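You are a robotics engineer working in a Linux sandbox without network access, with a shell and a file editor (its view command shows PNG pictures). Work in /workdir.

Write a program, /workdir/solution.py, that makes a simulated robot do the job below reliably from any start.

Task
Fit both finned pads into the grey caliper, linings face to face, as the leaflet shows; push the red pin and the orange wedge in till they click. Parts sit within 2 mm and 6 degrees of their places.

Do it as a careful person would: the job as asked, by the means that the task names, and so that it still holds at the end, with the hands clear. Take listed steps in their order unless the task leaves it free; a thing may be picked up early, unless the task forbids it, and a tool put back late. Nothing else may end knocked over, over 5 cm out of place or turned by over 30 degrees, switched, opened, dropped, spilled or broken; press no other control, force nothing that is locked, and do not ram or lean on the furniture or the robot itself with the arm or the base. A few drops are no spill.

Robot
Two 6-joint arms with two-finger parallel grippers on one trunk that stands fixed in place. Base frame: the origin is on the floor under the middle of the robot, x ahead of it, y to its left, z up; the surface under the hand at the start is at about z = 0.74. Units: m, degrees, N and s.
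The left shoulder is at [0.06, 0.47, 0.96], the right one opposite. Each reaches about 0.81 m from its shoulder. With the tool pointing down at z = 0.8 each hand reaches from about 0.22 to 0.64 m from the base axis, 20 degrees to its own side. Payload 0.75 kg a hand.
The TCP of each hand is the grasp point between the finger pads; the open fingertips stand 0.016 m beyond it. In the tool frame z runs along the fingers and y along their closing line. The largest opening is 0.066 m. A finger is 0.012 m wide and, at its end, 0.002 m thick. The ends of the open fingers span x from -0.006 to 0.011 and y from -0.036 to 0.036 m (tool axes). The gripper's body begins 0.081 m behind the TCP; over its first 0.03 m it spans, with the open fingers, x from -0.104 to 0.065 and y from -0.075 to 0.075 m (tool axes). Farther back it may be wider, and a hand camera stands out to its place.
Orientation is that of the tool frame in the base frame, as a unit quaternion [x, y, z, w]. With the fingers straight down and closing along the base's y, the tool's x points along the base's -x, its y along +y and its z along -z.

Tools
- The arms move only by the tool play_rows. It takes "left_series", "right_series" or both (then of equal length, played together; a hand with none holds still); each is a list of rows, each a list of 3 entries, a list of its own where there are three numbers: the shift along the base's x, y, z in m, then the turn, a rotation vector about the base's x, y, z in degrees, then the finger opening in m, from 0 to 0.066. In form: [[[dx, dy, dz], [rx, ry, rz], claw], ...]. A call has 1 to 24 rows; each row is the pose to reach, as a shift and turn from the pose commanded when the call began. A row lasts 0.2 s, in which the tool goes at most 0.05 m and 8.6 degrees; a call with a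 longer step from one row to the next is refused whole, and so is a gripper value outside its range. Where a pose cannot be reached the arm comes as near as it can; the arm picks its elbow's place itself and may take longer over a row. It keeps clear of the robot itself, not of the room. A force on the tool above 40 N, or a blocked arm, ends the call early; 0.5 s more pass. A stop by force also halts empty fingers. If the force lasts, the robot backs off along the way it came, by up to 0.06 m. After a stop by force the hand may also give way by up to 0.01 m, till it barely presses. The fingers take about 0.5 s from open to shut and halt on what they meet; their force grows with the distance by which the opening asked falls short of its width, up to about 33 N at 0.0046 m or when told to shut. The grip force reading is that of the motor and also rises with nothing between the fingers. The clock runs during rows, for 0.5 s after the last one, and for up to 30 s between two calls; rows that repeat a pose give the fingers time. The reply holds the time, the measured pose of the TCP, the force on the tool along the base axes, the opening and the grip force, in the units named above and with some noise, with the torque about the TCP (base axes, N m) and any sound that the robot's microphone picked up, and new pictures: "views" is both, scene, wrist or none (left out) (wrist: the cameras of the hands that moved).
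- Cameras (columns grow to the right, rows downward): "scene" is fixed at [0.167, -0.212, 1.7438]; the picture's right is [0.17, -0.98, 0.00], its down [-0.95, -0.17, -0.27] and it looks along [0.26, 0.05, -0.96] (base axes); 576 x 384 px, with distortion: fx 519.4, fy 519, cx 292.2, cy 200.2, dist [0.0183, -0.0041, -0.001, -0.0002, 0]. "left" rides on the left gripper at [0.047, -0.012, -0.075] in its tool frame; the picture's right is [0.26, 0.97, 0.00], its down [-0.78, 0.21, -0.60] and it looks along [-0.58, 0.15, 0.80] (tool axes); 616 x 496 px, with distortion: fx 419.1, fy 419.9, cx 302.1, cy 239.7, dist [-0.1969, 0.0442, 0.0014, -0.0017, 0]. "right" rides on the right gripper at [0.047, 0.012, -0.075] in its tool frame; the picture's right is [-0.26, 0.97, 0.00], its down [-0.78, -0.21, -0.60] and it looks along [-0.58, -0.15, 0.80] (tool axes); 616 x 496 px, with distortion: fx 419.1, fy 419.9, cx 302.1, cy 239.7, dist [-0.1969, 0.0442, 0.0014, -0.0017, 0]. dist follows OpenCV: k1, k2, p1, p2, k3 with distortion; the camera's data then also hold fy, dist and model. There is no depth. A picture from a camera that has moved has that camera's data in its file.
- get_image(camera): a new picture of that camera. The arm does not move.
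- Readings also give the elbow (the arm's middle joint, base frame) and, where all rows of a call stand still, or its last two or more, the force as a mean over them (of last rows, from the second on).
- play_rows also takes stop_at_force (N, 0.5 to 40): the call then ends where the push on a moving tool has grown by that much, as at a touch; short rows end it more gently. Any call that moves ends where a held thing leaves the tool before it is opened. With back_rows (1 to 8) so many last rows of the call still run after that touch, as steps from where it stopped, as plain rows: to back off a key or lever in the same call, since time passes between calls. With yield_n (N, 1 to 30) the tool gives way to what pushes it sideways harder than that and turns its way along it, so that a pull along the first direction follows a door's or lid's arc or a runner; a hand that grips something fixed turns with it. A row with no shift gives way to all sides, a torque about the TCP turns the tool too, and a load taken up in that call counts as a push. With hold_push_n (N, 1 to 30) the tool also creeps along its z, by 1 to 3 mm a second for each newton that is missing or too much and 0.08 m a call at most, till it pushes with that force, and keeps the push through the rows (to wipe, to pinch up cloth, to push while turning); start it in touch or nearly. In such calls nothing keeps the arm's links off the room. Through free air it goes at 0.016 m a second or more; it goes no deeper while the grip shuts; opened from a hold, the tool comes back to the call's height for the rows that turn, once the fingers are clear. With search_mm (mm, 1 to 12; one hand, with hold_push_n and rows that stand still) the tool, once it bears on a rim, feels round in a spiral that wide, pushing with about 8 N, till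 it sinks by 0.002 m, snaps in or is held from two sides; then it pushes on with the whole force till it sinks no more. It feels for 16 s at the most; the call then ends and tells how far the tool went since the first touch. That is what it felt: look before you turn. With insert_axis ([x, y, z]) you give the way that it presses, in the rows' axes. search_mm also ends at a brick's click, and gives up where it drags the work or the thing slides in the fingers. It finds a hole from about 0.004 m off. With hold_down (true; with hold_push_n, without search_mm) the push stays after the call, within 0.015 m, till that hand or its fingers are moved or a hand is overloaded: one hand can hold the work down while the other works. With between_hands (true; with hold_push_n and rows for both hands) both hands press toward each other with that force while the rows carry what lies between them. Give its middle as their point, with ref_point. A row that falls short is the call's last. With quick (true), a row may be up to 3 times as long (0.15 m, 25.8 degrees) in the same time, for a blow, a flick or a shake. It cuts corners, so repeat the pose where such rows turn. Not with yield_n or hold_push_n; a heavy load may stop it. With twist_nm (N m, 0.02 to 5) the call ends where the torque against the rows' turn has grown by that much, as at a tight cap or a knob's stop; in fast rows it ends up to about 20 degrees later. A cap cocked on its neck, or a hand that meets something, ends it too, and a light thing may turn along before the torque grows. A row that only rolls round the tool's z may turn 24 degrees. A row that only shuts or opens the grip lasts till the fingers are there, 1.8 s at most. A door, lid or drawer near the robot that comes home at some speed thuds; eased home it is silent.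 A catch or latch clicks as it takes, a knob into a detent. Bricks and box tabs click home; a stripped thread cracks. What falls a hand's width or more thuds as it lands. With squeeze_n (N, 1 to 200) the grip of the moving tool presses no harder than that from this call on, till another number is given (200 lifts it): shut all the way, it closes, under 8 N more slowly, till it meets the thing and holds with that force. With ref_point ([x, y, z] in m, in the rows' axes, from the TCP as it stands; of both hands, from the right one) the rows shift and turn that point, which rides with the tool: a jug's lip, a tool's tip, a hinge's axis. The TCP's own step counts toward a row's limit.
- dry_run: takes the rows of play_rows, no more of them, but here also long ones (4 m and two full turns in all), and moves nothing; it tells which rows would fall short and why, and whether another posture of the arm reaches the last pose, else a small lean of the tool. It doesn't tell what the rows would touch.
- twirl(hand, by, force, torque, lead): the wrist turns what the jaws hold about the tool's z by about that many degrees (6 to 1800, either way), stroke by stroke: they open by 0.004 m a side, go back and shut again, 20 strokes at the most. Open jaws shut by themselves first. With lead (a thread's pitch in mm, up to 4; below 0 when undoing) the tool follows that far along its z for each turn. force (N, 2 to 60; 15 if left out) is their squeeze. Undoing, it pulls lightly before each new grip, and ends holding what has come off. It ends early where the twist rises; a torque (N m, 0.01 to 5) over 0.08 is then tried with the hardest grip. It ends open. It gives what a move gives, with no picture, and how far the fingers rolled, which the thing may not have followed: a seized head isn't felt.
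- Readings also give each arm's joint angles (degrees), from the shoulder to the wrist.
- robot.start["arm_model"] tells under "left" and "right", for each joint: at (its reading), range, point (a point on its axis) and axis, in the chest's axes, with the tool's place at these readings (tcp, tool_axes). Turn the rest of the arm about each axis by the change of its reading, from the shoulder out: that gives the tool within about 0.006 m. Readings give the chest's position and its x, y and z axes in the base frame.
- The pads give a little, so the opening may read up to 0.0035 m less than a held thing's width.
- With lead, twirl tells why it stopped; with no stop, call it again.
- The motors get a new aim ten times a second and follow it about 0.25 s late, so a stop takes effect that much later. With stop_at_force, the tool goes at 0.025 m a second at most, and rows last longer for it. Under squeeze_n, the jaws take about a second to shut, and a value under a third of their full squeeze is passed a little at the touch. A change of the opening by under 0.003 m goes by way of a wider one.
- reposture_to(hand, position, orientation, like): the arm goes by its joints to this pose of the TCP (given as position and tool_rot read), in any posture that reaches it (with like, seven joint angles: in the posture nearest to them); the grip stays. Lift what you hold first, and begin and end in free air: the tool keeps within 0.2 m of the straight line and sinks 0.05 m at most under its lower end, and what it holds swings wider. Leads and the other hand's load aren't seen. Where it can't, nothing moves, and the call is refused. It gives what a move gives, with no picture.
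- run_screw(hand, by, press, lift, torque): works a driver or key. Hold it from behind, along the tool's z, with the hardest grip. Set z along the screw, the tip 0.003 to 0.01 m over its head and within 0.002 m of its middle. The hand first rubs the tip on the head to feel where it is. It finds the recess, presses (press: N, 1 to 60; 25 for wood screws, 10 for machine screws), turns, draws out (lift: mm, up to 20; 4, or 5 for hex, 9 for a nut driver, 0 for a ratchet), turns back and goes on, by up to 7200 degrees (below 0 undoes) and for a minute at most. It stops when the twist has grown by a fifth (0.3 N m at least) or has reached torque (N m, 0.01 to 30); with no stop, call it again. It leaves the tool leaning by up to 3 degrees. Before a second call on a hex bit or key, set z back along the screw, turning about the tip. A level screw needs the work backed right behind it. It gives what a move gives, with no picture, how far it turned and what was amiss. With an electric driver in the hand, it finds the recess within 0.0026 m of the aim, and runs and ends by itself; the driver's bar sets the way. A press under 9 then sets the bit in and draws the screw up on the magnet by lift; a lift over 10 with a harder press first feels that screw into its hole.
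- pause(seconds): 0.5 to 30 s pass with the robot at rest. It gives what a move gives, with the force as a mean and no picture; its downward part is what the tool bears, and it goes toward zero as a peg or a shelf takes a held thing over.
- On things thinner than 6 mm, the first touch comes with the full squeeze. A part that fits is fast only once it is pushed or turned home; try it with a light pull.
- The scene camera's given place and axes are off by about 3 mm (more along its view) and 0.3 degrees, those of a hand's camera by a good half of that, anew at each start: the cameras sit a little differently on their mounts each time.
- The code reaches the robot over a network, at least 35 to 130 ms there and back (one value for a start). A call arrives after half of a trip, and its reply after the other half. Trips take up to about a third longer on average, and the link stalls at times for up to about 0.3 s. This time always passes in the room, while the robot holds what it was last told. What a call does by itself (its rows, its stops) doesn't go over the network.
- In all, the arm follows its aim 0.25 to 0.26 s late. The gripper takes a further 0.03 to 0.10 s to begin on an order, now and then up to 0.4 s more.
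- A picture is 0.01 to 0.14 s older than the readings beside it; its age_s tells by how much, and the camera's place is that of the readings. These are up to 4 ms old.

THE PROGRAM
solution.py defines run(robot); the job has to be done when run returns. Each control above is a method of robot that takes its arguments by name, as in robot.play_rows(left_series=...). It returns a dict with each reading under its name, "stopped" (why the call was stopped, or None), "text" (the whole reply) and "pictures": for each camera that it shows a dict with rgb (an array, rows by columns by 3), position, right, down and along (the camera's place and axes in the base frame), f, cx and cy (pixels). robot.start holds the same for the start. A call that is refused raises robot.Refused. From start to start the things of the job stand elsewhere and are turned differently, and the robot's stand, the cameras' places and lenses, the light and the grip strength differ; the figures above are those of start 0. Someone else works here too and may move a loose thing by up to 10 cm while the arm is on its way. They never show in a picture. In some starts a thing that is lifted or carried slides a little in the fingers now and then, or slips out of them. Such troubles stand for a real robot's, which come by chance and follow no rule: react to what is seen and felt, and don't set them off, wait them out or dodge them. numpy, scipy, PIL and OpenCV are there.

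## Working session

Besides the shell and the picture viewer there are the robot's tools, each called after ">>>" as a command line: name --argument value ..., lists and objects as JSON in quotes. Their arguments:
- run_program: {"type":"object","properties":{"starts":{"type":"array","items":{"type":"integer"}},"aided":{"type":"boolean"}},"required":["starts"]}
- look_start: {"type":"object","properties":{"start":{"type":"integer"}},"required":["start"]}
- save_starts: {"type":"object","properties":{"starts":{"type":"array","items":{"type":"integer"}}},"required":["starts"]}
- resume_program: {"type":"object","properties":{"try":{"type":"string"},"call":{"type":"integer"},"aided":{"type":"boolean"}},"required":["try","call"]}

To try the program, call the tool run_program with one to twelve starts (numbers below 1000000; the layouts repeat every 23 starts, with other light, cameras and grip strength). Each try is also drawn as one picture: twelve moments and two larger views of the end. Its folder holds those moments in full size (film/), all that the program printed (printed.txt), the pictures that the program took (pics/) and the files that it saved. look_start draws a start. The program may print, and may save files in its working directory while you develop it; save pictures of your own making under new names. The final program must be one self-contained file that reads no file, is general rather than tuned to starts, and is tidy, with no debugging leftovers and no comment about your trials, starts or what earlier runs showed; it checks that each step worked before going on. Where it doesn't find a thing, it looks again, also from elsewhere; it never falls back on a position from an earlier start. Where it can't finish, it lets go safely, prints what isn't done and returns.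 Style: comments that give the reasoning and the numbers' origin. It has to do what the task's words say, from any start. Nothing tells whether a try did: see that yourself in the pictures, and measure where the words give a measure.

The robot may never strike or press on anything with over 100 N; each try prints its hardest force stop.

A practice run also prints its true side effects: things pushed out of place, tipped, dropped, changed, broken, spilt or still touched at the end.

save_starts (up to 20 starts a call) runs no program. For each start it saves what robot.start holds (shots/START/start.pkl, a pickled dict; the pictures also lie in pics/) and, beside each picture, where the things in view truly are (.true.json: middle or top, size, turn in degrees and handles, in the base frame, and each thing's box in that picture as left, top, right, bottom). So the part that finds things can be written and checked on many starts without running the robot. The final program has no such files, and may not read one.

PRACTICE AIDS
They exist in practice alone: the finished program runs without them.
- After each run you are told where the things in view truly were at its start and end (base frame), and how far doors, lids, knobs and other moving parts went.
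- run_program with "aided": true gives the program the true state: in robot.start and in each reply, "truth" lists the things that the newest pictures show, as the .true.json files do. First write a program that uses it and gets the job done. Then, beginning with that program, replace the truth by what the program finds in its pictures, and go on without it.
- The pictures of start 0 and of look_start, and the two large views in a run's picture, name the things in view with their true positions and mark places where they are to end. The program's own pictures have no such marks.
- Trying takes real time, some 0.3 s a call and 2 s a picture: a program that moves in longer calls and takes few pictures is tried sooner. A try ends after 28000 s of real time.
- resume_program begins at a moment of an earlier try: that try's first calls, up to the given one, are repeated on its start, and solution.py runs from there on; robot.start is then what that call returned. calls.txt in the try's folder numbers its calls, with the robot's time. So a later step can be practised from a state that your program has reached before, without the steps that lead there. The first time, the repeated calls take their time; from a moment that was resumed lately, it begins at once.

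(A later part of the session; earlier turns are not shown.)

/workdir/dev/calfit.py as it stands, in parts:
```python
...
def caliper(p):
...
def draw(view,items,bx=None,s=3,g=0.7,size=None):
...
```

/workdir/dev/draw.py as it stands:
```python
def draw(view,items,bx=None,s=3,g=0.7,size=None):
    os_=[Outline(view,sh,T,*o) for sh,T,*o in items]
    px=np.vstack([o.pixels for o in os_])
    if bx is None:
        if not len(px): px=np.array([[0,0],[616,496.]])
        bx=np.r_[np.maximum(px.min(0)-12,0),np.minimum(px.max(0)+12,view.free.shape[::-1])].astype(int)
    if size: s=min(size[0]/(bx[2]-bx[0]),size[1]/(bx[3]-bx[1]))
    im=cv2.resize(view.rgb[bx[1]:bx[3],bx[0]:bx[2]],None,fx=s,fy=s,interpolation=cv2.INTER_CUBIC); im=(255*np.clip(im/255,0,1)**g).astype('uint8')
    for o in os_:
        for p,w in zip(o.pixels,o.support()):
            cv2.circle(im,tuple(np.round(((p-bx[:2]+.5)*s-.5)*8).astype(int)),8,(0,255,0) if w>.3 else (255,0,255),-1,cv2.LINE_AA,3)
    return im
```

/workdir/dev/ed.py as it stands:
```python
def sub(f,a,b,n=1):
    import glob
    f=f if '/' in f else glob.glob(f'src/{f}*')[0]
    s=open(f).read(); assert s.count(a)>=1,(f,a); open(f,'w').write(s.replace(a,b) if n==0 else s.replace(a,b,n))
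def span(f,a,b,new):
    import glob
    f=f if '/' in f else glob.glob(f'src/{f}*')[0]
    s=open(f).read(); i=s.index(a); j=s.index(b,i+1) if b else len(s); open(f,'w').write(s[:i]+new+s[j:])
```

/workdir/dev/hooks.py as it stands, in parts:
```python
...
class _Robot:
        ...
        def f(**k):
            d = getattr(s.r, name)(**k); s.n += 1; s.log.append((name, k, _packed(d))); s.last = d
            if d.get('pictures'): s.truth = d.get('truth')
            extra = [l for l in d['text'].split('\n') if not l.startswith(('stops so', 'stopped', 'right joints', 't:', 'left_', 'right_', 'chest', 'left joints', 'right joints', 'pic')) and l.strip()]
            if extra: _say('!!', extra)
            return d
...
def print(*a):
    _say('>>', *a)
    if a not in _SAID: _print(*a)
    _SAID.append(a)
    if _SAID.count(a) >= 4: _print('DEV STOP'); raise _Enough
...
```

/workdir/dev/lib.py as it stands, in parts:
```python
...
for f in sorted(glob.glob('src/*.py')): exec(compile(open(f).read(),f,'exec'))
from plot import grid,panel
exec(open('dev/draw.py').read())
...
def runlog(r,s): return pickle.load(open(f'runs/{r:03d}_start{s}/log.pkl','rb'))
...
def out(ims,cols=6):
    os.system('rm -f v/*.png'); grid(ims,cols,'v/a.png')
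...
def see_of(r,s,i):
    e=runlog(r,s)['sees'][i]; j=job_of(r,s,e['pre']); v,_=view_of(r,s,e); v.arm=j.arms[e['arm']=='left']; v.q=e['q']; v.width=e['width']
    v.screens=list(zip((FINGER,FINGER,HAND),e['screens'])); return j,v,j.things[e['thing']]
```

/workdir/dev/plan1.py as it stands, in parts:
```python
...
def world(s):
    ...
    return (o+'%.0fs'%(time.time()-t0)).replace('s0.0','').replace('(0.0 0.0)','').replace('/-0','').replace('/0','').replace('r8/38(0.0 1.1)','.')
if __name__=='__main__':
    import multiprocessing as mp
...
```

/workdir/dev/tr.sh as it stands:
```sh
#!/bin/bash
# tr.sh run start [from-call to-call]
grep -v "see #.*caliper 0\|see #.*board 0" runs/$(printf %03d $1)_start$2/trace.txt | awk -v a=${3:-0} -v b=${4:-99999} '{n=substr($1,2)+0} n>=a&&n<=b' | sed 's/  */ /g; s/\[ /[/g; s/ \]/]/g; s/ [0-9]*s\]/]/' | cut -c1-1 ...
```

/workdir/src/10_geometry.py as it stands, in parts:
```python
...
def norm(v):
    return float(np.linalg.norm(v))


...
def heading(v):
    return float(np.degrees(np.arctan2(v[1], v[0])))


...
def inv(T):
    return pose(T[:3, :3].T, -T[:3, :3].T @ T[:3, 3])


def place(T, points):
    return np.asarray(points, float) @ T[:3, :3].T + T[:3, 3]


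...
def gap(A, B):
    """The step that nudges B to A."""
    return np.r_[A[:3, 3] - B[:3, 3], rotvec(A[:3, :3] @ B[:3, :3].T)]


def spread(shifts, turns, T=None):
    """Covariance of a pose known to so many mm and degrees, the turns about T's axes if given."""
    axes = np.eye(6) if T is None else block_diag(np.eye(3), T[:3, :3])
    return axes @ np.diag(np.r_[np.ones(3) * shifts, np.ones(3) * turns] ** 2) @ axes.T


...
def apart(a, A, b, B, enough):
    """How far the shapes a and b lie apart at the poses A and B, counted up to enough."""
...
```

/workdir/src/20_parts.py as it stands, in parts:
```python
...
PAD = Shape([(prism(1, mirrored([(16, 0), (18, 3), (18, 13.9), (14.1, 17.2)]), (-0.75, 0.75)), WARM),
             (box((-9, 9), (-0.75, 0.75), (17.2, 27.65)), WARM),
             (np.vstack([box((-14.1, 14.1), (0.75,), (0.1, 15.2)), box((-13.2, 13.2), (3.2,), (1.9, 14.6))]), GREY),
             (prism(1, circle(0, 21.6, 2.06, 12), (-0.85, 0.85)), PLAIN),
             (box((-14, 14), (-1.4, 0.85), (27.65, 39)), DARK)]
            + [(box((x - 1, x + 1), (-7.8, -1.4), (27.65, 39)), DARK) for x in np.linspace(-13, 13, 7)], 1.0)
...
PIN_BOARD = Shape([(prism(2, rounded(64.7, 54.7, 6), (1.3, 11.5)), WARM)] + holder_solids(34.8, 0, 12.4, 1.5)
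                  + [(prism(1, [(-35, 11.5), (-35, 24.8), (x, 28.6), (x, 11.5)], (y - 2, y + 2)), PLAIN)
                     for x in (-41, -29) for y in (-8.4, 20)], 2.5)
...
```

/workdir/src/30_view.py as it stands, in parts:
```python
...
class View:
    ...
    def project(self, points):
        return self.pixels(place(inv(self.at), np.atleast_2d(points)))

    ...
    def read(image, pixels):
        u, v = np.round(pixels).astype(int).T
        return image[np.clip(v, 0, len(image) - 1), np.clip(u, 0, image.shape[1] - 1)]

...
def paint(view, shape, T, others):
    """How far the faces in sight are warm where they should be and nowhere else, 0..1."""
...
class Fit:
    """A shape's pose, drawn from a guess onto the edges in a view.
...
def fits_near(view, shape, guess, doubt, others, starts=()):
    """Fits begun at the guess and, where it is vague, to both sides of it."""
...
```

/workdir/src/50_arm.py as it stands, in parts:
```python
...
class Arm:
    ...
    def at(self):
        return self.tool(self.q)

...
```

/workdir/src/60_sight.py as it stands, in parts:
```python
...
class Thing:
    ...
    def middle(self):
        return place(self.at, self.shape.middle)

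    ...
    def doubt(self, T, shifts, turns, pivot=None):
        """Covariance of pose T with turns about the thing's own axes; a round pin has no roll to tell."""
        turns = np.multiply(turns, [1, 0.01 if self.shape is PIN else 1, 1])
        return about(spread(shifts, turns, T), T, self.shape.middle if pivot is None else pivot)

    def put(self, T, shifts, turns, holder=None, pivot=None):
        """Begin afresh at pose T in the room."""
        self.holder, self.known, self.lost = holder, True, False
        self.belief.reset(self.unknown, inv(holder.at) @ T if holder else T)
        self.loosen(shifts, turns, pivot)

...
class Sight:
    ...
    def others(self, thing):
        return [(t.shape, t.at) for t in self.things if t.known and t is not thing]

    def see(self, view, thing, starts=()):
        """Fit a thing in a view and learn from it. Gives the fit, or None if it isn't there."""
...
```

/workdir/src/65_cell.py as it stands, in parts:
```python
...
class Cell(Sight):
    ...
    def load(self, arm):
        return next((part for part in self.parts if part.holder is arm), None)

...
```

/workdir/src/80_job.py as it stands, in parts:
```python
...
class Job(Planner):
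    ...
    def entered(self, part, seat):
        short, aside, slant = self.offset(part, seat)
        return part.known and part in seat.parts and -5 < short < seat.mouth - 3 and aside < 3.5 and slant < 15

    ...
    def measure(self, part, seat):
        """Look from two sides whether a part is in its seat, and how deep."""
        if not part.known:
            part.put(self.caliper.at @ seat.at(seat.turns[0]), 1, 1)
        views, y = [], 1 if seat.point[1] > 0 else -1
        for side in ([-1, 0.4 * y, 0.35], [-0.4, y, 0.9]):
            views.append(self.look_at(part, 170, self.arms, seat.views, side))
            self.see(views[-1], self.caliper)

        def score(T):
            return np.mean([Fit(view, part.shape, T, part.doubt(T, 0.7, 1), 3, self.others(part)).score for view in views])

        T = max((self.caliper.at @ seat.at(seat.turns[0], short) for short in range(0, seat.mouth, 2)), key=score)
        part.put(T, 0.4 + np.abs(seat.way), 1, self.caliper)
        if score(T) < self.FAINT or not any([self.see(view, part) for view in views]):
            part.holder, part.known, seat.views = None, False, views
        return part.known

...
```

```bash
cd /workdir && cp -r src keep/src025; bash dev/tr.sh 25 70 118 240 | cut -c1-170
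```

```text
[118] push [-0.8 0.7 3.5] 0N miss [0.8 -0.1 3.2] F [7.4, 7.2, -7.7] w 26.8 q2 67
[119] entered False nose [3. 0.4 40.4] tail [2.2 0.2 40.4]
[120] see #68 l pad 0.49 n350 [0.1 -0.2 -0. 0.1 0.3 -0.1]
[122] see #70 r pad 0.48 n274 [-0.1 0.3 0.1 0.7 -0.1 0.2]
[123] see #72 l pad 0.47 n350 [0.2 -0.1 0.4 -0.3 -0. -0.1]
[125] push [-0.2 0.1 -8.9] 0N miss [-0.3 -0.2 -1.] F [-0.6, -2.4, 6.0] w 26.8 q2 67
[126] see #73 l pad 0.46 n295 [0.1 -0.5 -0. -0.4 -0.2 -0.4]
[126] entered True nose [-0.3 -0.8 18.8] tail [-0.4 -0.6 18.8]
[127] push [0.4 0.6 -3.5] 0N miss [0.6 -0.2 -0.9] F [-14.5, -15.2, 5.4] w 26.8 q2 67
[128] push [-0.6 0.2 -3.5] 0N miss [0. -0.4 0.1] F [4.5, 2.7, 3.9] w 26.8 q2 67
[131] entered True nose [-0.2 0.1 0.2] tail [-0.4 -0.4 0.2]
[131] entered True nose [0. -0. 10.7] tail [0. -0. 10.7]
[131] measure pad second pad
[136] survey
[159] see #82 l wedge 0.47 n195 [-0.4 -0.4 -0. 2. 0.4 0.1]
[159] see #83 r pin 0.50 n128 [-0.5 0.3 -0. 0.6 0.1 0.2]
[159] inspect pad
[164] >> Trouble: the second pad is not to be found.
[164] entered True nose [-0.2 0.1 0.2] tail [-0.4 -0.4 0.2]
[164] measure pad second pad
[168] see #89 l pad 0.41 n270 [-0.2 -0.3 0.3 1.3 -0.7 0.3]
[168] see #90 l pad 0.48 n234 [-0.5 -0.1 0.2 -0.3 -2.1 -0.4]
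[168] entered True nose [0.4 0. 0.5] tail [-1.5 -0.6 0.4]
[168] inspect pin
[174] see #93 r pin 0.45 n145 [-0. -0.5 -0.1 -0.8 -0.1 0.1]
[174] see #94 r pin 0.54 n147 [-0.1 0.4 0.2 0.9 0.1 -0.]
[174] plan pin [294. -62. 767.] right w8 lean 45 skew 0 0s
[174] take pin right 
[176] see #96 r pin 0.48 n89 [0.8 -0.7 -0.2 -0.1 -0. -0.1]
[178] see #98 r pin 0.37 n83 [-0.1 -0. 0.1 0.1 0. -0.]
[186] insert right pin
[187] see #100 r pin 0.39 n24 [1.3 0.3 1.2 1.8 0.3 -1.4]
[189] see #102 r pin 0.45 n24 [0.2 0.3 0.1 -1.3 -0. -0.]
[191] view from l [-160. 88. 36.] q [-68. 29. 108. 89. 43. -77.]
[191] see #104 l pin 0.62 n129 [0.1 0.5 -0.3 -0.5 -0. 0.]
[193] see #106 r pin 0.36 n29 [-0.2 0.1 0.7 1.2 -0. 0.7]
[194] see #108 l pin 0.61 n132 [0.1 0.3 -0.6 -1. 0. -0.3]
[200] push [-0.3 8.7 0.1] 0N miss [0.7 0. -0.2] F [-14.3, -13.9, 4.0] w 6.7 q2 75
[201] see #109 l pin 0.59 n112 [-0. 0.1 -0.1 0. -0. 0.1]
[201] entered True nose [0.8 -34.7 -0.4] tail [0.8 -34.7 -0.4]
[202] push [-0.8 3.5 0.4] 0N miss [-0. -0.2 -0.3] F [-13.0, -11.9, 3.5] w 6.7 q2 75
[203] push [0. 3.5 0.3] 0N miss [0.1 -0.7 -0.4] F [-9.4, -11.1, 3.0] w 6.7 q2 74
[204] push [-0.1 3.5 0.4] 0N miss [0.2 -0.6 -0.3] F [-14.5, -14.2, 3.9] w 6.7 q2 73
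[205] push [-0.2 3.5 0.3] 0N miss [0.1 -1.4 -0.6] F [-15.3, -16.9, 3.3] w 6.7 q2 73
[206] push [-0.1 3.5 0.6] 0N miss [0.4 -0.7 -0.6] F [-15.1, -14.6, 3.4] w 6.7 q2 72
[207] push [-0.4 3.5 0.5] 0N miss [0.5 -0.4 -0.2] F [-15.2, -15.4, 3.2] w 6.7 q2 71
[208] push [-0.5 3.5 0.2] 0N miss [1.1 -2.9 -1.] F [-12.5, -17.1, 7.5] w 6.7 q2 70
[209] push [-1.1 3.5 1.] 3N miss [1.1 -3. -0.9] F [-11.6, -18.7, 6.4] w 6.7 q2 70
[210] push [-1.1 3.5 0.9] 6N miss [1.1 -2.4 -1.3] F [-14.0, -23.4, 7.4] w 6.7 q2 70
[211] push [-1.1 3.5 1.3] 9N miss [0.2 -1.1 -0.1] F [10.1, -2.2, -5.8] w 6.7 q2 70
[212] push [-0.2 3.5 0.1] 9N miss [0.5 -1.8 -1.1] F [-15.8, -31.0, 6.4] w 6.7 q2 69
[213] push [-0.5 3.5 1.1] 12N miss [0.5 -0.5 -1.2] F [-12.7, -26.7, 5.1] w 6.7 q2 68
[214] push [-0.5 3.5 1.2] 12N miss [0.3 -2.6 -1.1] F [-16.7, -33.0, 4.6] w 6.7 q2 68
[215] push [-0.3 3.5 1.1] 15N miss [0.1 2.3 -0.7] F [-14.0, -29.5, 3.4] w 6.7 q2 67
[217] STOPPED
[217] push [-0.1 3.5 0.7] 13N miss [0.2 -1.5 -0.4] F [-7.7, -6.7, -1.9] w 6.7 q2 66
[219] STOPPED
[219] push [-0.2 3.5 0.4] 13N miss [0.1 -3.4 -0.4] F [-6.8, -5.8, -2.2] w 6.7 q2 66
[221] STOPPED
[221] push [-0.1 3.5 0.4] 16N miss [0.2 -3.5 -0.3] F [-7.9, -6.1, -1.9] w 6.7 q2 65
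[224] entered True nose [0. -0. -0.] tail [0. -0. -0.]
[224] measure pin pin
[230] see #112 l pin 0.48 n97 [-0. 0.2 0. -0.6 0. 0.2]
[230] see #113 r pin 0.40 n73 [0.9 0. -0.2 -0. 0. -0.2]
[230] entered True nose [0.8 -13.8 -0.5] tail [0.8 -13.8 0.]
[230] press pin pin
[239] push [0.4 3.5 0.4] 0N miss [0.4 -1.5 -0.7] F [-11.7, -11.2, 3.5] w 0.0 q2 78
[240] push [-0.4 3.5 0.7] 0N miss [1. -1. 0.] F [-12.8, -13.1, 4.1] w 0.0 q2 77
```

```bash
cd /workdir && cat dev/big.py | head -30; grep -n "see #7[4-9]\|see #8[0-9]\|view from" runs/025_start70/trace.txt | cut -c1-140 | sed -n 1,40p; M=60 S=400 python3 dev/big.py 25:70:74,75,89,90,109,112,113
```

```text
from lib import *
ims=[]; M=int(os.environ.get('M',15)); S=int(os.environ.get('S',400))
for a in sys.argv[1:]:
    r,s,ns=a.split(':')
    for i in ns.split(','):
        e=runlog(int(r),int(s))['sees'][int(i)]; v,o=view_of(int(r),int(s),e)
        px=v.project(place(e['at'],SHAPES[e['thing']].corners)); bx=np.r_[np.maximum(px.min(0)-M,0),np.minimum(px.max(0)+M,[616,496])].astype(int)
        me=(SHAPES[e['thing']],e['at'])
        im=draw(v,[(*me,o)]+([(*o[0],[me]+o[1:])] if os.environ.get('C') else []),bx,size=(S,S),g=.55); cv2.putText(im,f'{s}:{i}',(2,14),0,.5,(255,255,0)); ims.append(im)
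out(ims,1600//S)
33:[54 162s]   view from r [-149.  -85.   72.] q [ 66.  31.  81. -39.  39.  48.]
87:[106 276s]   view from l [-146.   83.   73.] q [-52.   8. 116.  41.  23. -44.]
116:[134 323s]   see #74 l caliper 0.47 n473 [-0.2 -0.2 -0.1 -0.   0.  -0. ]
117:[136 328s]   see #75 l caliper 0.46 n657 [ 0.2 -0.  -0.  -0.   0.   0. ]
119:[152 355s]   see #76 l caliper 0.66 n715 [ 0.   0.1  0.1  0.  -0.  -0. ]
120:[154 361s]   see #77 l caliper 0.51 n736 [-0.1  0.2 -0.3  0.   0.  -0. ]
121:[157 368s]   see #78 r caliper 0.47 n727 [-0.1  0.1  0.1  0.   0.   0. ]
122:[159 372s]   see #79 r caliper 0.46 n736 [-0.1 -0.3 -0.2 -0.   0.  -0. ]
123:[159 372s]   see #80 r pin board 0.52 n333 [-0.3 -0.7 -0.2  0.1 -0.   0. ]
124:[159 372s]   see #81 l pad board 0.56 n307 [-0.2 -0.4 -0.2  0.1 -0.1 -0. ]
125:[159 372s]   see #82 l wedge 0.47 n195 [-0.4 -0.4 -0.   2.   0.4  0.1]
126:[159 372s]   see #83 r pin 0.50 n128 [-0.5  0.3 -0.   0.6  0.1  0.2]
128:[161 405s]   see #84 r pad board 0.51 n247 [ 0.1  0.1 -0.3  0.1 -0.   0.1]
129:[164 414s]   see #85 l caliper 0.51 n545 [-0.   0.4  0.5 -0.  -0.1  0.1]
130:[164 414s]   see #86 l pad board 0.57 n303 [-0.1  0.1 -0.  -0.  -0.  -0. ]
134:[166 420s]   see #87 l caliper 0.51 n562 [-0.1 -0.3 -0.  -0.   0.  -0. ]
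135:[168 426s]   see #88 l caliper 0.53 n677 [-0.1  0.1 -0.2  0.   0.   0. ]
136:[168 426s]   see #89 l pad 0.41 n270 [-0.2 -0.3  0.3  1.3 -0.7  0.3]
155:[191 481s]   view from l [-160.   88.   36.] q [-68.  29. 108.  89.  43. -77.]
227:[274 654s]   view from r [-148.  -83.   76.] q [ 67.  31.  77. -36.  42.  44.]Traceback (most recent call last):
  File "/workdir/dev/big.py", line 9, in <module>
    im=draw(v,[(*me,o)]+([(*o[0],[me]+o[1:])] if os.environ.get('C') else []),bx,size=(S,S),g=.55); cv2.putText(im,f'{s}:{i}',(2,14),0,.5,(255,255,0)); ims.append(im)
  File "<string>", line 8, in draw
AttributeError: 'View' object has no attribute 'rgb'
```

View /workdir/v/a.png

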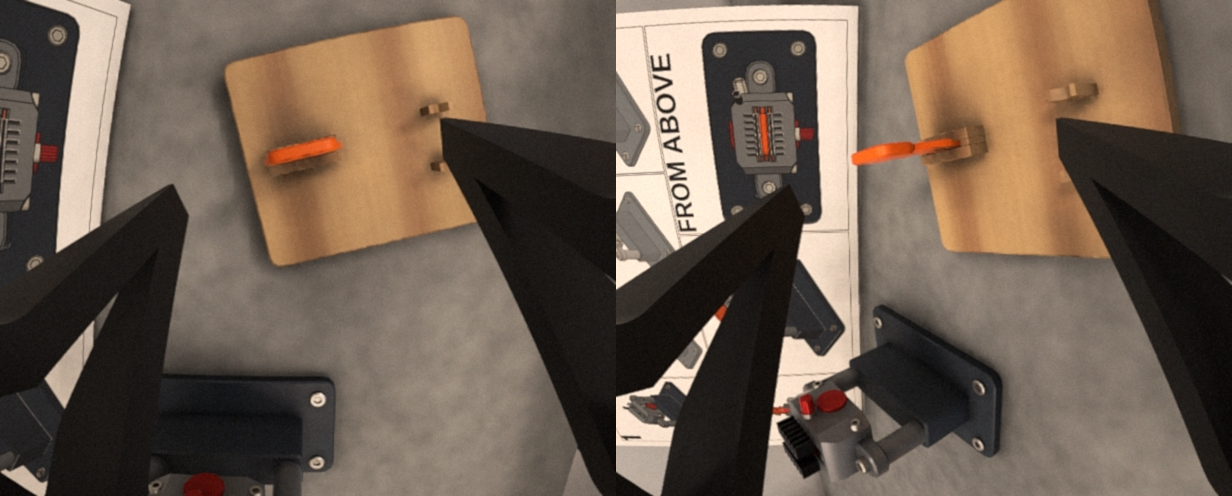

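```bash
cd /workdir && sed -i 's/^from plot import grid,panel/from plot import grid,panel\nView.rgb = property(lambda s: s.smooth)/' dev/lib.py && cat > dev/t1.py <<'E'
from lib import *
ims=[]; V=[]
for i in (74,75):
    j,v,_=see_of(25,70,i); v.at=runlog(25,70)['sees'][i]['cam']; V.append(v)
seat=j.seats[1]; part=[p for p in j.pads if j.entered(p,seat)][0]
for short in range(0,26,2):
    T=j.caliper.at@seat.at(seat.turns[0],short)
    F=[Fit(v,part.shape,T,part.doubt(T,.7,1),3,j.others(part)) for v in V]
    print(short,[(round(f.score,2),round(paint(f.view,part.shape,f.at,j.others(part)),2),int(f.count)) for f in F])
T=j.caliper.at@seat.at(seat.turns[0],0)
for v in V:
    px=v.project(place(T,PAD.corners)); bx=np.r_[np.maximum(px.min(0)-30,0),np.minimum(px.max(0)+30,[616,496])].astype(int)
    ims+=[draw(v,[],bx,size=(400,400),g=.55),draw(v,[(PAD,Fit(v,part.shape,T,part.doubt(T,.7,1),3,j.others(part)).at,j.others(part))],bx,size=(400,400),g=.55)]
out(ims,4)
E
python3 dev/t1.py
```

```text
0 [(0.28, 0.8, 262), (0.1, 1.0, 257)]
2 [(0.18, 0.71, 267), (0.08, 0.71, 261)]
4 [(0.17, 0.7, 274), (0.04, 0.31, 280)]
6 [(0.13, 0.69, 280), (0.04, 0.32, 279)]
8 [(0.06, 0.49, 292), (0.01, 0.19, 310)]
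10 [(0.04, 0.47, 302), (0.01, 0.13, 324)]
12 [(0.04, 0.42, 305), (0.01, 0.14, 325)]
14 [(0.03, 0.33, 319), (0.01, 0.09, 331)]
16 [(0.02, 0.29, 328), (0.0, 0.06, 339)]
18 [(0.03, 0.26, 334), (0.0, 0.05, 349)]
20 [(0.03, 0.26, 342), (0.0, 0.05, 350)]
22 [(0.04, 0.42, 354), (0.0, 0.05, 353)]
24 [(0.02, 0.32, 379), (0.0, 0.04, 361)]Traceback (most recent call last):
  File "/workdir/dev/t1.py", line 13, in <module>
    ims+=[draw(v,[],bx,size=(400,400),g=.55),draw(v,[(PAD,Fit(v,part.shape,T,part.doubt(T,.7,1),3,j.others(part)).at,j.others(part))],bx,size=(400,400),g=.55)]
          ~~~~^^^^^^^^^^^^^^^^^^^^^^^^^^^^^^
  File "<string>", line 3, in draw
    return _nx.concatenate(arrs, 0, dtype=dtype, casting=casting)
           ~~~~~~~~~~~~~~~^^^^^^^^^^^^^^^^^^^^^^^^^^^^^^^^^^^^^^^
ValueError: need at least one array to concatenate
```

View /workdir/v/a.png

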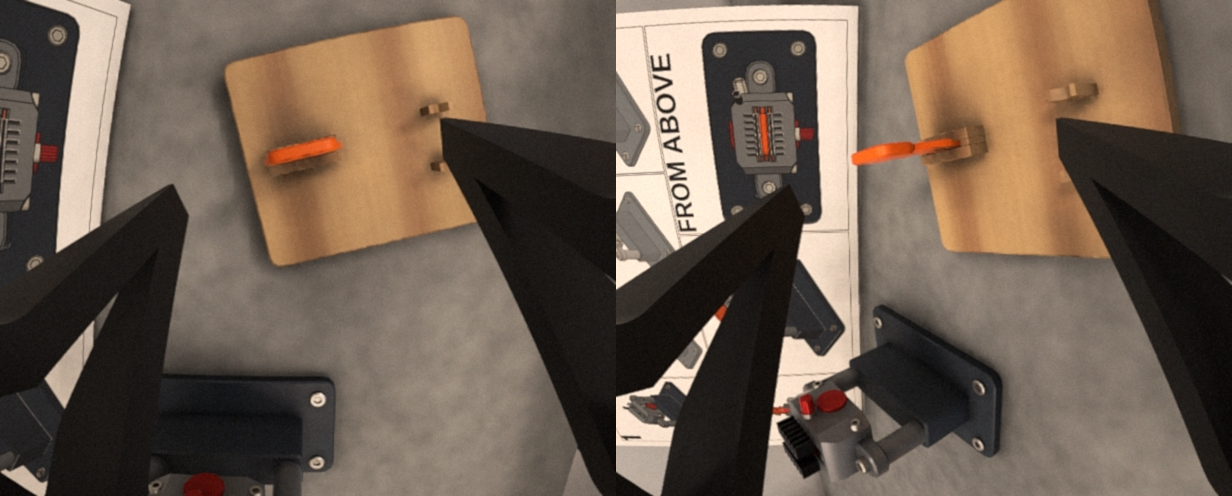

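```bash
cd /workdir && cat dev/draw.py; python3 - <<'E'
s=open('/workdir/dev/t1.py').read()
s=s.replace("draw(v,[],bx,size=(400,400),g=.55),","draw(v,[(PAD,runlog(25,70)['sees'][90]['at'],j.others(part))],bx,size=(400,400),g=.55),").replace("range(0,26,2)","range(0,2,2)")
s+='''
print(gap(inv(j.caliper.at)@runlog(25,70)['sees'][90]['at'],seat.at(seat.turns[0])))
for v in V:
  for sh,tu in((.7,1),(1,2),(1,3),(1.5,4)):
    print([round(f.score,2) for f in fits_near(v,PAD,T,part.doubt(T,sh,tu),j.others(part))])
'''
open('/workdir/dev/t1.py','w').write(s)
E
python3 dev/t1.py
```

```text
def draw(view,items,bx=None,s=3,g=0.7,size=None):
    os_=[Outline(view,sh,T,*o) for sh,T,*o in items]
    px=np.vstack([o.pixels for o in os_])
    if bx is None:
        if not len(px): px=np.array([[0,0],[616,496.]])
        bx=np.r_[np.maximum(px.min(0)-12,0),np.minimum(px.max(0)+12,view.free.shape[::-1])].astype(int)
    if size: s=min(size[0]/(bx[2]-bx[0]),size[1]/(bx[3]-bx[1]))
    im=cv2.resize(view.rgb[bx[1]:bx[3],bx[0]:bx[2]],None,fx=s,fy=s,interpolation=cv2.INTER_CUBIC); im=(255*np.clip(im/255,0,1)**g).astype('uint8')
    for o in os_:
        for p,w in zip(o.pixels,o.support()):
            cv2.circle(im,tuple(np.round(((p-bx[:2]+.5)*s-.5)*8).astype(int)),8,(0,255,0) if w>.3 else (255,0,255),-1,cv2.LINE_AA,3)
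    return im
0 [(0.28, 0.8, 262), (0.1, 1.0, 257)]
[ 0.6   0.47  0.7   0.93 -2.75 -0.02]
[0.28]
[0.3]
[0.3, 0.3]
[0.33, 0.33]
[0.1]
[0.23]
[0.23, 0.12]
[0.23, 0.15, 0.23, 0.12]
```

```bash
cd /workdir && cat > dev/meas.py <<'E'
from lib import *
def cases(runs):
    for r in runs:
        for d in sorted(glob.glob(f'runs/{r:03d}_start*/trace.txt')):
            s=int(d.split('start')[1].split('/')[0]); L=open(d).read().split('\n')
            for k,l in enumerate(L):
                m=re.search(r'\] measure \w+ (.*)',l)
                if m:
                    ids=[int(re.search(r'#(\d+)',x)[1]) for x in L[k:k+8] if 'see #' in x and 'caliper' in x][:2]
                    yield r,s,m[1].strip(),ids
def old(j,V,part,T): return np.mean([Fit(v,part.shape,T,part.doubt(T,.7,1),3,j.others(part)).score for v in V])
def wide(j,V,part,T): return np.mean([Fit(v,part.shape,T,part.doubt(T,.7,2),6,j.others(part)).score for v in V])
def chain(j,V,part,T):
    a=Fit(V[0],part.shape,T,part.doubt(T,.7,2),6,j.others(part))
    b=Fit(V[1],part.shape,a.at,4*np.linalg.inv(a.firm)+spread(.4,.3),3,j.others(part))
    return (a.score+b.score)/2
if __name__=='__main__':
  for r,s,name,ids in list(cases([23,24,25]))[int(sys.argv[1])::2]:
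    V=[]
    for i in ids:
        j,v,_=see_of(r,s,i); V.append(v)
    j.see(V[1],j.caliper)
    k=[x.name for x in j.seats].index(name); row=f'{s:3d} {name:10s}'
    for kk in (k,k+1)[:4-k]:
        seat=j.seats[kk]; others=[x for x in j.seats if x is not seat]
        part=[p for p in seat.parts if not any(j.entered(p,o) for o in others)]; part=max(part,key=lambda p:(j.entered(p,seat),not p.known))
        for f in (old,wide,chain):
            sc=[(f(j,V,part,j.caliper.at@seat.at(seat.turns[0],x)),x) for x in range(0,seat.mouth,2)]
            row+=' %.2f@%-2d'%max(sc)
        row+=' |'
        if kk==k: part.put(j.caliper.at@seat.at(seat.turns[0],max(sc)[1]),1,1,j.caliper)
    print(row,flush=True)
E
(python3 dev/meas.py 0 > /tmp/m0 & python3 dev/meas.py 1 > /tmp/m1; wait); cat /tmp/m0 /tmp/m1 | sort -k2,2 -k1,1n
```

```text
 23 first pad  0.52@0  0.52@0  0.52@0  | 0.06@0  0.06@0  0.08@6  |
 25 first pad  0.45@0  0.48@0  0.45@0  | 0.06@6  0.07@0  0.04@0  |
 32 first pad  0.46@0  0.46@0  0.46@0  | 0.06@0  0.07@0  0.04@0  |
 35 first pad  0.50@0  0.50@0  0.50@0  | 0.03@0  0.05@0  0.04@0  |
 39 first pad  0.29@0  0.29@0  0.29@0  | 0.03@2  0.03@2  0.03@4  |
 40 first pad  0.50@0  0.47@0  0.47@0  | 0.06@6  0.07@0  0.06@6  |
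 41 first pad  0.44@0  0.44@0  0.44@0  | 0.05@0  0.05@4  0.04@0  |
 45 first pad  0.50@0  0.50@0  0.50@0  | 0.03@0  0.06@0  0.04@0  |
 49 first pad  0.47@0  0.44@0  0.41@0  | 0.03@0  0.05@0  0.03@2  |
 70 first pad  0.30@0  0.32@2  0.29@2  | 0.02@10 0.05@0  0.03@2  |
 73 first pad  0.24@4  0.32@0  0.22@4  | 0.04@0  0.07@0  0.04@0  |
 73 first pad  0.36@0  0.36@2  0.36@2  | 0.03@0  0.05@0  0.03@0  |
 74 first pad  0.35@0  0.35@2  0.38@2  | 0.04@10 0.04@10 0.04@4  |
 75 first pad  0.44@0  0.46@2  0.46@2  | 0.03@0  0.06@0  0.03@0  |
 77 first pad  0.35@0  0.35@0  0.34@0  | 0.03@2  0.06@0  0.05@8  |
 80 first pad  0.47@0  0.47@0  0.47@2  | 0.03@10 0.06@0  0.04@10 |
 83 first pad  0.38@0  0.40@0  0.40@2  | 0.05@2  0.05@0  0.04@4  |
 84 first pad  0.43@0  0.44@0  0.41@2  | 0.05@2  0.05@2  0.05@2  |
 23 pin        0.47@0  0.47@0  0.47@2  | 0.04@2  0.04@0  0.04@0  |
 25 pin        0.45@2  0.47@0  0.46@0  | 0.01@0  0.01@0  0.01@0  |
 32 pin        0.39@0  0.42@0  0.43@0  | 0.01@16 0.02@2  0.02@2  |
 35 pin        0.31@0  0.32@0  0.31@0  | 0.01@0  0.01@2  0.01@0  |
 39 pin        0.38@0  0.38@2  0.42@0  | 0.01@4  0.01@2  0.01@2  |
 40 pin        0.44@0  0.45@2  0.46@2  | 0.01@14 0.01@2  0.01@2  |
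 40 pin        0.47@2  0.49@2  0.49@2  | 0.01@14 0.01@14 0.01@14 |
 41 pin        0.35@0  0.35@2  0.38@2  | 0.01@0  0.01@6  0.01@4  |
 45 pin        0.43@0  0.43@0  0.44@2  | 0.01@0  0.01@0  0.01@0  |
 45 pin        0.48@4  0.49@2  0.48@2  | 0.01@0  0.01@4  0.01@4  |
 49 pin        0.38@0  0.42@2  0.38@0  | 0.01@0  0.01@20 0.01@20 |
 49 pin        0.44@4  0.44@4  0.44@8  | 0.01@0  0.01@0  0.01@0  |
 70 pin        0.33@0  0.36@0  0.35@2  | 0.01@0  0.01@22 0.01@22 |
 70 pin        0.44@14 0.44@14 0.42@14 | 0.01@0  0.01@16 0.01@16 |
 73 pin        0.35@0  0.36@0  0.38@0  | 0.01@0  0.01@0  0.01@0  |
 74 pin        0.45@0  0.49@2  0.45@2  | 0.02@4  0.02@0  0.02@0  |
 75 pin        0.37@2  0.38@0  0.38@0  | 0.01@20 0.01@20 0.01@20 |
 75 pin        0.40@4  0.42@2  0.41@2  | 0.01@0  0.01@0  0.01@0  |
 77 pin        0.42@0  0.42@0  0.42@0  | 0.02@0  0.02@0  0.02@0  |
 77 pin        0.48@2  0.48@2  0.48@4  | 0.02@0  0.02@0  0.02@2  |
 80 pin        0.46@0  0.47@0  0.46@0  | 0.04@0  0.05@0  0.05@0  |
 83 pin        0.42@0  0.44@0  0.44@2  | 0.01@0  0.01@2  0.01@2  |
 84 pin        0.37@2  0.42@2  0.39@2  | 0.01@0  0.01@4  0.01@4  |
 84 pin        0.40@4  0.41@2  0.40@2  | 0.01@0  0.01@2  0.01@4  |
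 23 second pad 0.53@0  0.53@0  0.53@0  | 0.05@2  0.06@4  0.04@4  |
 25 second pad 0.57@0  0.54@0  0.54@0  | 0.09@0  0.09@0  0.10@12 |
 32 second pad 0.42@0  0.42@0  0.42@0  | 0.05@4  0.07@4  0.05@0  |
 35 second pad 0.45@0  0.45@0  0.45@0  | 0.03@2  0.03@2  0.03@8  |
 39 second pad 0.07@4  0.07@4  0.07@2  | 0.04@6  0.06@6  0.08@8  |
 39 second pad 0.29@0  0.29@0  0.31@0  | 0.07@28 0.07@28 0.07@28 |
 40 second pad 0.52@0  0.52@0  0.52@0  | 0.07@4  0.07@4  0.08@4  |
 41 second pad 0.39@0  0.39@0  0.39@0  | 0.02@32 0.07@6  0.02@26 |
 45 second pad 0.45@0  0.48@2  0.45@0  | 0.13@2  0.13@2  0.13@0  |
 49 second pad 0.44@0  0.44@0  0.44@0  | 0.04@0  0.04@4  0.05@2  |
 70 second pad 0.19@0  0.27@0  0.27@0  | 0.10@2  0.11@2  0.10@0  |
 70 second pad 0.32@0  0.45@0  0.44@2  | 0.02@0  0.03@0  0.03@2  |
 73 second pad 0.48@0  0.48@0  0.48@0  | 0.12@8  0.12@8  0.12@8  |
 74 second pad 0.51@0  0.51@0  0.51@0  | 0.14@2  0.16@0  0.20@0  |
 75 second pad 0.46@0  0.46@0  0.46@0  | 0.10@12 0.12@12 0.13@10 |
 77 second pad 0.45@0  0.45@0  0.45@0  | 0.08@2  0.07@4  0.08@2  |
 80 second pad 0.52@0  0.52@0  0.52@0  | 0.11@0  0.13@0  0.04@0  |
 83 second pad 0.37@0  0.39@2  0.39@0  | 0.13@32 0.20@2  0.15@26 |
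 84 second pad 0.48@0  0.48@0  0.48@0  | 0.09@4  0.12@4  0.07@2  |
 23 wedge      0.54@0  0.54@0  0.53@0  |
 25 wedge      0.55@0  0.55@2  0.54@2  |
 32 wedge      0.48@0  0.48@0  0.48@0  |
 35 wedge      0.47@2  0.47@0  0.46@2  |
 35 wedge      0.48@2  0.49@2  0.48@2  |
 39 wedge      0.45@0  0.46@0  0.45@0  |
 39 wedge      0.45@2  0.45@2  0.44@2  |
 40 wedge      0.51@0  0.52@0  0.51@2  |
 41 wedge      0.47@0  0.47@0  0.47@0  |
 41 wedge      0.48@2  0.48@2  0.47@2  |
 45 wedge      0.50@0  0.51@0  0.50@0  |
 49 wedge      0.48@2  0.48@0  0.47@0  |
 70 wedge      0.44@0  0.44@0  0.43@2  |
 73 wedge      0.52@0  0.53@0  0.52@0  |
 74 wedge      0.47@0  0.48@0  0.47@0  |
 74 wedge      0.48@2  0.49@0  0.48@2  |
 75 wedge      0.51@0  0.52@2  0.51@2  |
 77 wedge      0.49@0  0.49@0  0.49@0  |
 80 wedge      0.50@0  0.50@0  0.49@2  |
 83 wedge      0.53@0  0.53@0  0.53@2  |
 84 wedge      0.51@0  0.52@0  0.51@0  |
```

```bash
cd /workdir && python3 - <<'E'
exec(open('dev/ed.py').read())
sub('80','''        def score(T):
            return np.mean([Fit(view, part.shape, T, part.doubt(T, 0.7, 1), 3, self.others(part)).score for view in views])
''','''        def score(T):
            doubt = part.doubt(T, 0.7, play)
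            return np.mean([Fit(view, part.shape, T, doubt, 3 * play, self.others(part)).score for view in views])
''')
sub('80','''        T = max((self.caliper.at @ seat.at(seat.turns[0], short) for short in range(0, seat.mouth, 2)), key=score)
        part.put(T, 0.4 + np.abs(seat.way), 1, self.caliper)''','''        play = 2 if part in self.pads else 1  # degrees by which it rocks in its seat
        T = max((self.caliper.at @ seat.at(seat.turns[0], short) for short in range(0, seat.mouth, 2)), key=score)
        part.put(T, 0.4 + np.abs(seat.way), play, self.caliper)''')
E
ls shots/1 shots/1/pics; python3 - <<'E'
import json,glob,re,numpy as np
T={}
for l in range(23):
    P=[]
    for f in glob.glob(f'/workdir/shots/{l}/**/*.true.json',recursive=True):
        d=json.load(open(f)); d=d['things'] if isinstance(d,dict) else d
        P+=[(t['name'],np.array(t['middle'])*1000) for t in d if t['name'] in('finned pad','pad pin','transport wedge')]
    T[l]=P
for f in sorted(glob.glob('/workdir/runs/02[0-5]*/trace.txt')):
    s=int(f.split('start')[1].split('/')[0]); row=[]
    for l in open(f):
        m=re.search(r'plan (.*) \[(.*)\] ',l)
        if m:
            p=np.array(m[2].split(),float); row.append('%s %.0f%s'%(m[1][:3],min(np.linalg.norm((p-q)[:2]) for n,q in T[s%23]),'R' if 'relay' in l else ''))
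    print(f[14:26],row)
E
```

```text
shots/1:
pics
start.pkl

shots/1/pics:
000_left.json
000_left.png
000_left.true.json
000_right.json
000_right.png
000_right.true.json
000_scene.json
000_scene.png
000_scene.true.jsonTraceback (most recent call last):
  File "<stdin>", line 7, in <module>
KeyError: 'middle'
```

```bash
cd /workdir && head -c 500 shots/1/pics/000_scene.true.json; echo; cat dev/plan1.py
```

```text
{"time_s": 0.0, "things": [{"name": "finned pad", "centre": [0.497, 0.204, 0.743], "size": [0.011, 0.036, 0.039], "yaw": 157.0, "tilt": 76, "foot_top_z": [0.733, 0.753], "box": [210, 159, 228, 179]}, {"name": "finned pad", "centre": [0.359, 0.049, 0.743], "size": [0.011, 0.036, 0.039], "yaw": 180.0, "tilt": 76, "foot_top_z": [0.733, 0.753], "box": [310, 194, 326, 217]}, {"name": "pad pin", "centre": [0.293, -0.063, 0.766], "size": [0.008, 0.008, 0.05], "yaw": 22.0, "tilt": 90, "foot_top_z": [0.7
from lib import *
class R: start=log(1)[0]['d']
def truth(s):
    th={}
    for f in glob.glob(f'shots/{s}/pics/*.true.json'):
        for t in json.load(open(f))['things']: th[(t['name'],tuple(t['centre']))]=t
    return list(th.values())
def world(s):
    j=Job(R); T=truth(s); g=lambda n:[t for t in T if t['name']==n]; c=lambda t:1000*np.array(t['centre'])
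    p=c(g('chain box')[0])+[125,310,0] if g('chain box') else c(g('bar end stopper')[0])+[100,-362,0] if g('bar end stopper') else c(g('pad board')[0])+[50,-135,0]
    j.caliper.put(shift([p[0],p[1],740]),1,1)
    for th,n in((j.pad_board,'pad board'),(j.pin_board,'pin board')):
        t=g(n)[0]; th.put(pose(rz(t['yaw']+90),[*c(t)[:2],740]),1,1)
    t=(g('brake leaflet') or [dict(centre={11:[.715,.1,0],16:[.71,-.11,0]}.get(s,[.69,-.03,0]),yaw=-90)])[0]
    j.leaflet.put(pose(rz(t['yaw']+90),[*c(t)[:2],740])@shift([-96.5,0,0]),1,1)
    j.pin.put(j.pin_board.at@shift([-35,-21.3,26]),1,1); j.wedge.put(j.pin_board.at@shift([35,0,12]),1,1)
    for pad,t in zip(j.pads,g('finned pad')):
        M=pose(rz(t['yaw']+90)@rx(t['tilt']),c(t))@shift(-PAD.middle); M[2,3]+=max(0,740-place(M,PAD.corners)[:,2].min()); pad.put(M,1,1)
    return j
def lean(g): return angle(g.tool[:3,2],-Z)
def job(s):
    j=world(s); o='%2d %s '%(s,j.caliper.at[:2,3]); loose=list(j.pads); t0=time.time()
    for seat,things in zip(j.seats,(loose,loose,[j.pin],[j.wedge])):
        try:
            for _ in range(3):
                th,arm,g,T=j.plan(things,seat); o+='%s%.0f/%.0f/%.0f(%.1f %.1f)'%(arm.name[0],g.width,lean(g),90-angle(g.axes[:,2],X),j.reach_cost(arm,th.at,g),j.way_in(th,th.at,g)[1]); o+='' if T is not None else 's%.1f'%j.best_turn(arm,seat,g.tool)[0]
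                if T is None: break
                th.put(T,1,1); o+='>'
        except Trouble as e: o+='FAIL '+str(e)[:20]; th=things[0]
        th.put(j.caliper.at@seat.at(seat.turns[0]),1,1,j.caliper); things.remove(th); o+=' | '
    return (o+'%.0fs'%(time.time()-t0)).replace('s0.0','').replace('(0.0 0.0)','').replace('/-0','').replace('/0','').replace('r8/38(0.0 1.1)','.')
if __name__=='__main__':
    import multiprocessing as mp
    for r in mp.Pool(2).imap(job,[int(a) for a in sys.argv[1:]] or range(23)): print(r,flush=True)
```

```bash
cd /workdir && cat > dev/moved.py <<'E'
import json,glob,re,numpy as np,sys
T={}
for l in range(23):
    T[l]=[(t['name'],np.array(t['centre'])*1000) for f in glob.glob(f'/workdir/shots/{l}/pics/*.true.json') for t in json.load(open(f))['things'] if t['name'] in('finned pad','pad pin','transport wedge')]
for f in sorted(glob.glob(f'/workdir/runs/{sys.argv[1]}*/trace.txt')):
    s=int(f.split('start')[1].split('/')[0]); row=[]
    for l in open(f):
        m=re.search(r'plan (.*) \[(.*)\] ',l)
        if m:
            p=np.array(m[2].split(),float); row.append('%s %.0f%s'%(m[1][:3],min(np.linalg.norm((p-q)[:2]) for n,q in T[s%23]),'R' if 'relay' in l else ''))
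    print(f[14:26],*row,sep=' | ')
E
python3 dev/moved.py '02[0-5]'
```

```text
020_start10/ | fir 9
020_start13/ | fir 1 | sec 1R | sec 91 | pin 1
020_start15/ | fir 9R | fir 95 | sec 9R | sec 56 | pin 9
020_start22/ | fir 1 | sec 1R
020_start3/t | fir 2 | fir 2R | fir 99 | sec 1R | sec 1R | sec 1R | sec 1R
020_start4/t | fir 1 | sec 2R | sec 1R | sec 2R | sec 116 | pin 2
021_start10/
021_start13/
021_start22/
021_start7/t
022_start10/ | fir 9 | sec 10R | sec 105 | pin 7 | wed 8
022_start13/ | fir 2 | sec 2R | sec 88 | sec 101 | pin 2 | wed 3
022_start22/ | fir 1 | sec 0R | sec 2R
022_start7/t | fir 4 | sec 4R | sec 100R | sec 16 | pin 4 | wed 5
023_start23/ | fir 3R | fir 154 | sec 3 | pin 2 | wed 2
023_start25/ | fir 4 | sec 4R | sec 77 | pin 4 | wed 4
023_start32/ | fir 3 | sec 3 | pin 3 | wed 2
023_start35/ | fir 0 | sec 0R | sec 176 | pin 1 | wed 1
023_start39/ | fir 4 | fir 4R | sec 41R | sec 105 | sec 24 | sec 13 | pin 2 | wed 4
023_start40/ | fir 4 | sec 4 | pin 4 | wed 4
023_start41/ | fir 4R | fir 128 | sec 3 | pin 3 | wed 2
023_start45/ | fir 2 | sec 2R | sec 74 | pin 2 | wed 2
024_start49/ | fir 3 | sec 2R | sec 99 | pin 4 | wed 4
025_start70/ | fir 1 | sec 1 | pin 1 | wed 1
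025_start73/ | fir 1 | sec 2R | sec 115 | pin 4 | wed 3
025_start74/ | fir 6 | sec 7R | sec 61 | pin 4 | wed 6
025_start75/ | fir 4 | sec 6R | sec 38 | pin 4 | wed 5
025_start77/ | fir 6 | sec 6 | pin 5 | wed 5
025_start80/ | fir 6 | sec 7 | pin 7 | wed 8
025_start83/ | fir 4 | sec 2R | sec 18 | pin 1 | wed 2
025_start84/ | fir 8R | fir 94 | sec 8R | sec 55 | pin 9 | wed 8
```

```bash
cd /workdir && cat > dev/t1.py <<'E'
from plan1 import *
for s in range(23):
    j=world(s); c=j.caliper.at[:2,3]
    f=lambda t:'(%4.0f %4.0f %4.0f)'%(*(t.middle[:2]-c),heading(t.at[:,0]))
    print('%2d'%s,c,'padb',f(j.pad_board),'pinb',f(j.pin_board),'leaf %4.0f %4.0f %3.0f'%(*(j.leaflet.at[:2,3]-c),heading(j.leaflet.at[:,0])),*[f(p)+' t%.0f g%.0f'%(90-heading(p.at[2,1:]),min(apart(PAD,p.at,*o,60) for o in j.others(p))) for p in j.pads], 'pinb gap %.0f'%min(apart(PIN_BOARD,j.pin_board.at,t.shape,t.at,90) for t in (j.caliper,j.pad_board,j.leaflet)))
E
python3 dev/t1.py
```

```text
 0 [500. -70.] padb (-158   60   -1) pinb ( -61 -169  -19) leaf   94   40   0 ( -88  -53   34) t76 g15 ( -99   56  -91) t69 g-1 pinb gap 60
 1 [450.  80.] padb (-137   40  -30) pinb (-122 -142    8) leaf  116  105  -1 (  47  124 -113) t76 g34 ( -91  -31  -90) t76 g5 pinb gap 46
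 2 [450. -20.] padb ( -60  160    9) pinb ( -35 -178  -36) leaf  114   59   7 (-138   98   66) t76 g16 ( -49  228  -28) t53 g0 pinb gap 60
 3 [450. -70.] padb ( -89  150   20) pinb ( -86  -96  -16) leaf   99   96  -8 ( -68   72  -35) t76 g1 ( -27  164 -149) t76 g5 pinb gap 12
 4 [450.  30.] padb ( -50  135    0) pinb ( -26 -139   10) leaf  119  -43   1 ( -30  -35 -178) t59 g1 (-129  228 -106) t76 g27 pinb gap 40
 5 [450. -70.] padb ( -50  135    0) pinb ( -49 -185  -10) leaf  105    4  -6 (-122  128 -152) t76 g8 (  59  120   39) t76 g28 pinb gap 54
 6 [450.  80.] padb ( -50  135    0) pinb ( -22 -155   -3) leaf  115   50  -6 (   6  193 -146) t76 g4 (-157 -119  -83) t76 g41 pinb gap 40
 7 [450. -70.] padb ( -50  135    0) pinb (-148  -61   19) leaf   93   51   3 ( -52  233  159) t76 g15 (-152   56  -95) t76 g28 pinb gap 24
 8 [450.  30.] padb ( -50  135    0) pinb (-110 -140  -11) leaf  126   -2  -3 (   9  -87   51) t76 g20 (  39  129  179) t76 g31 pinb gap 59
 9 [450.  80.] padb (-115  126  -35) pinb ( -81 -160  -24) leaf  129  -54  -1 (-146  170   37) t80 g-5 ( -17  -65   26) t76 g5 pinb gap 60
10 [ 500. -120.] padb ( -50  135    0) pinb (-149  -69    6) leaf  109    8  -6 ( -19   58   -4) t76 g2 ( -99   63 -120) t76 g4 pinb gap 23
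11 [500.  80.] padb ( -50  135    0) pinb ( -76 -115    1) leaf  118   20   0 ( -24  230   -9) t76 g17 (-185  -87    0) t76 g25 pinb gap 24
12 [450. -20.] padb ( -70  175    2) pinb (-107 -155   24) leaf  103   95   6 (-114  227   68) t90 g-5 (  16  175   -6) t76 g24 pinb gap 48
13 [500.  80.] padb ( -50  135    0) pinb (-107 -155  -34) leaf  116  -31   1 ( -68  217   84) t76 g10 (-159   47   29) t76 g60 pinb gap 72
14 [450. -20.] padb ( -50  135    0) pinb ( -77 -150    3) leaf   82   39   7 (-108  229  171) t76 g15 (-131    6  136) t76 g29 pinb gap 57
15 [450. -20.] padb ( -50  135    0) pinb ( -44 -110   -2) leaf   81   51   3 ( -99   34  133) t76 g12 (-161 -129  -84) t76 g25 pinb gap 20
16 [ 500. -120.] padb ( -50  135    0) pinb ( -41 -127  -28) leaf  114   10   0 (-114   62 -140) t76 g15 (  65 -128  -53) t76 g7 pinb gap 18
17 [450.  80.] padb ( -51  135    0) pinb ( -86 -113   -2) leaf   97  112  12 (  19   75 -121) t76 g10 (   6 -237   22) t76 g51 pinb gap 24
18 [ 450. -120.] padb ( -96  154    8) pinb ( -80 -174   13) leaf   86  -44 -11 (-118  -20  -77) t76 g28 ( -62   96 -133) t80 g-5 pinb gap 49
19 [450.  80.] padb ( -27  162   17) pinb ( -77 -107  -20) leaf   78  100   2 (-150   88 -158) t76 g60 (  45  124 -166) t76 g4 pinb gap 19
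20 [ 450. -120.] padb ( -50  135    0) pinb (   5 -158    1) leaf  109   40   5 (-128  110 -145) t76 g11 (-136   35 -122) t76 g26 pinb gap 44
21 [450.  80.] padb ( -50  135    0) pinb (-109 -156  -29) leaf  122   17  -1 ( -90  -34 -114) t76 g1 (  78 -158    5) t76 g20 pinb gap 72
22 [500. 130.] padb ( -50  135    0) pinb (-103 -161   -2) leaf  127  -24   1 (-136  159   82) t76 g21 (  21   63   44) t76 g3 pinb gap 60
```

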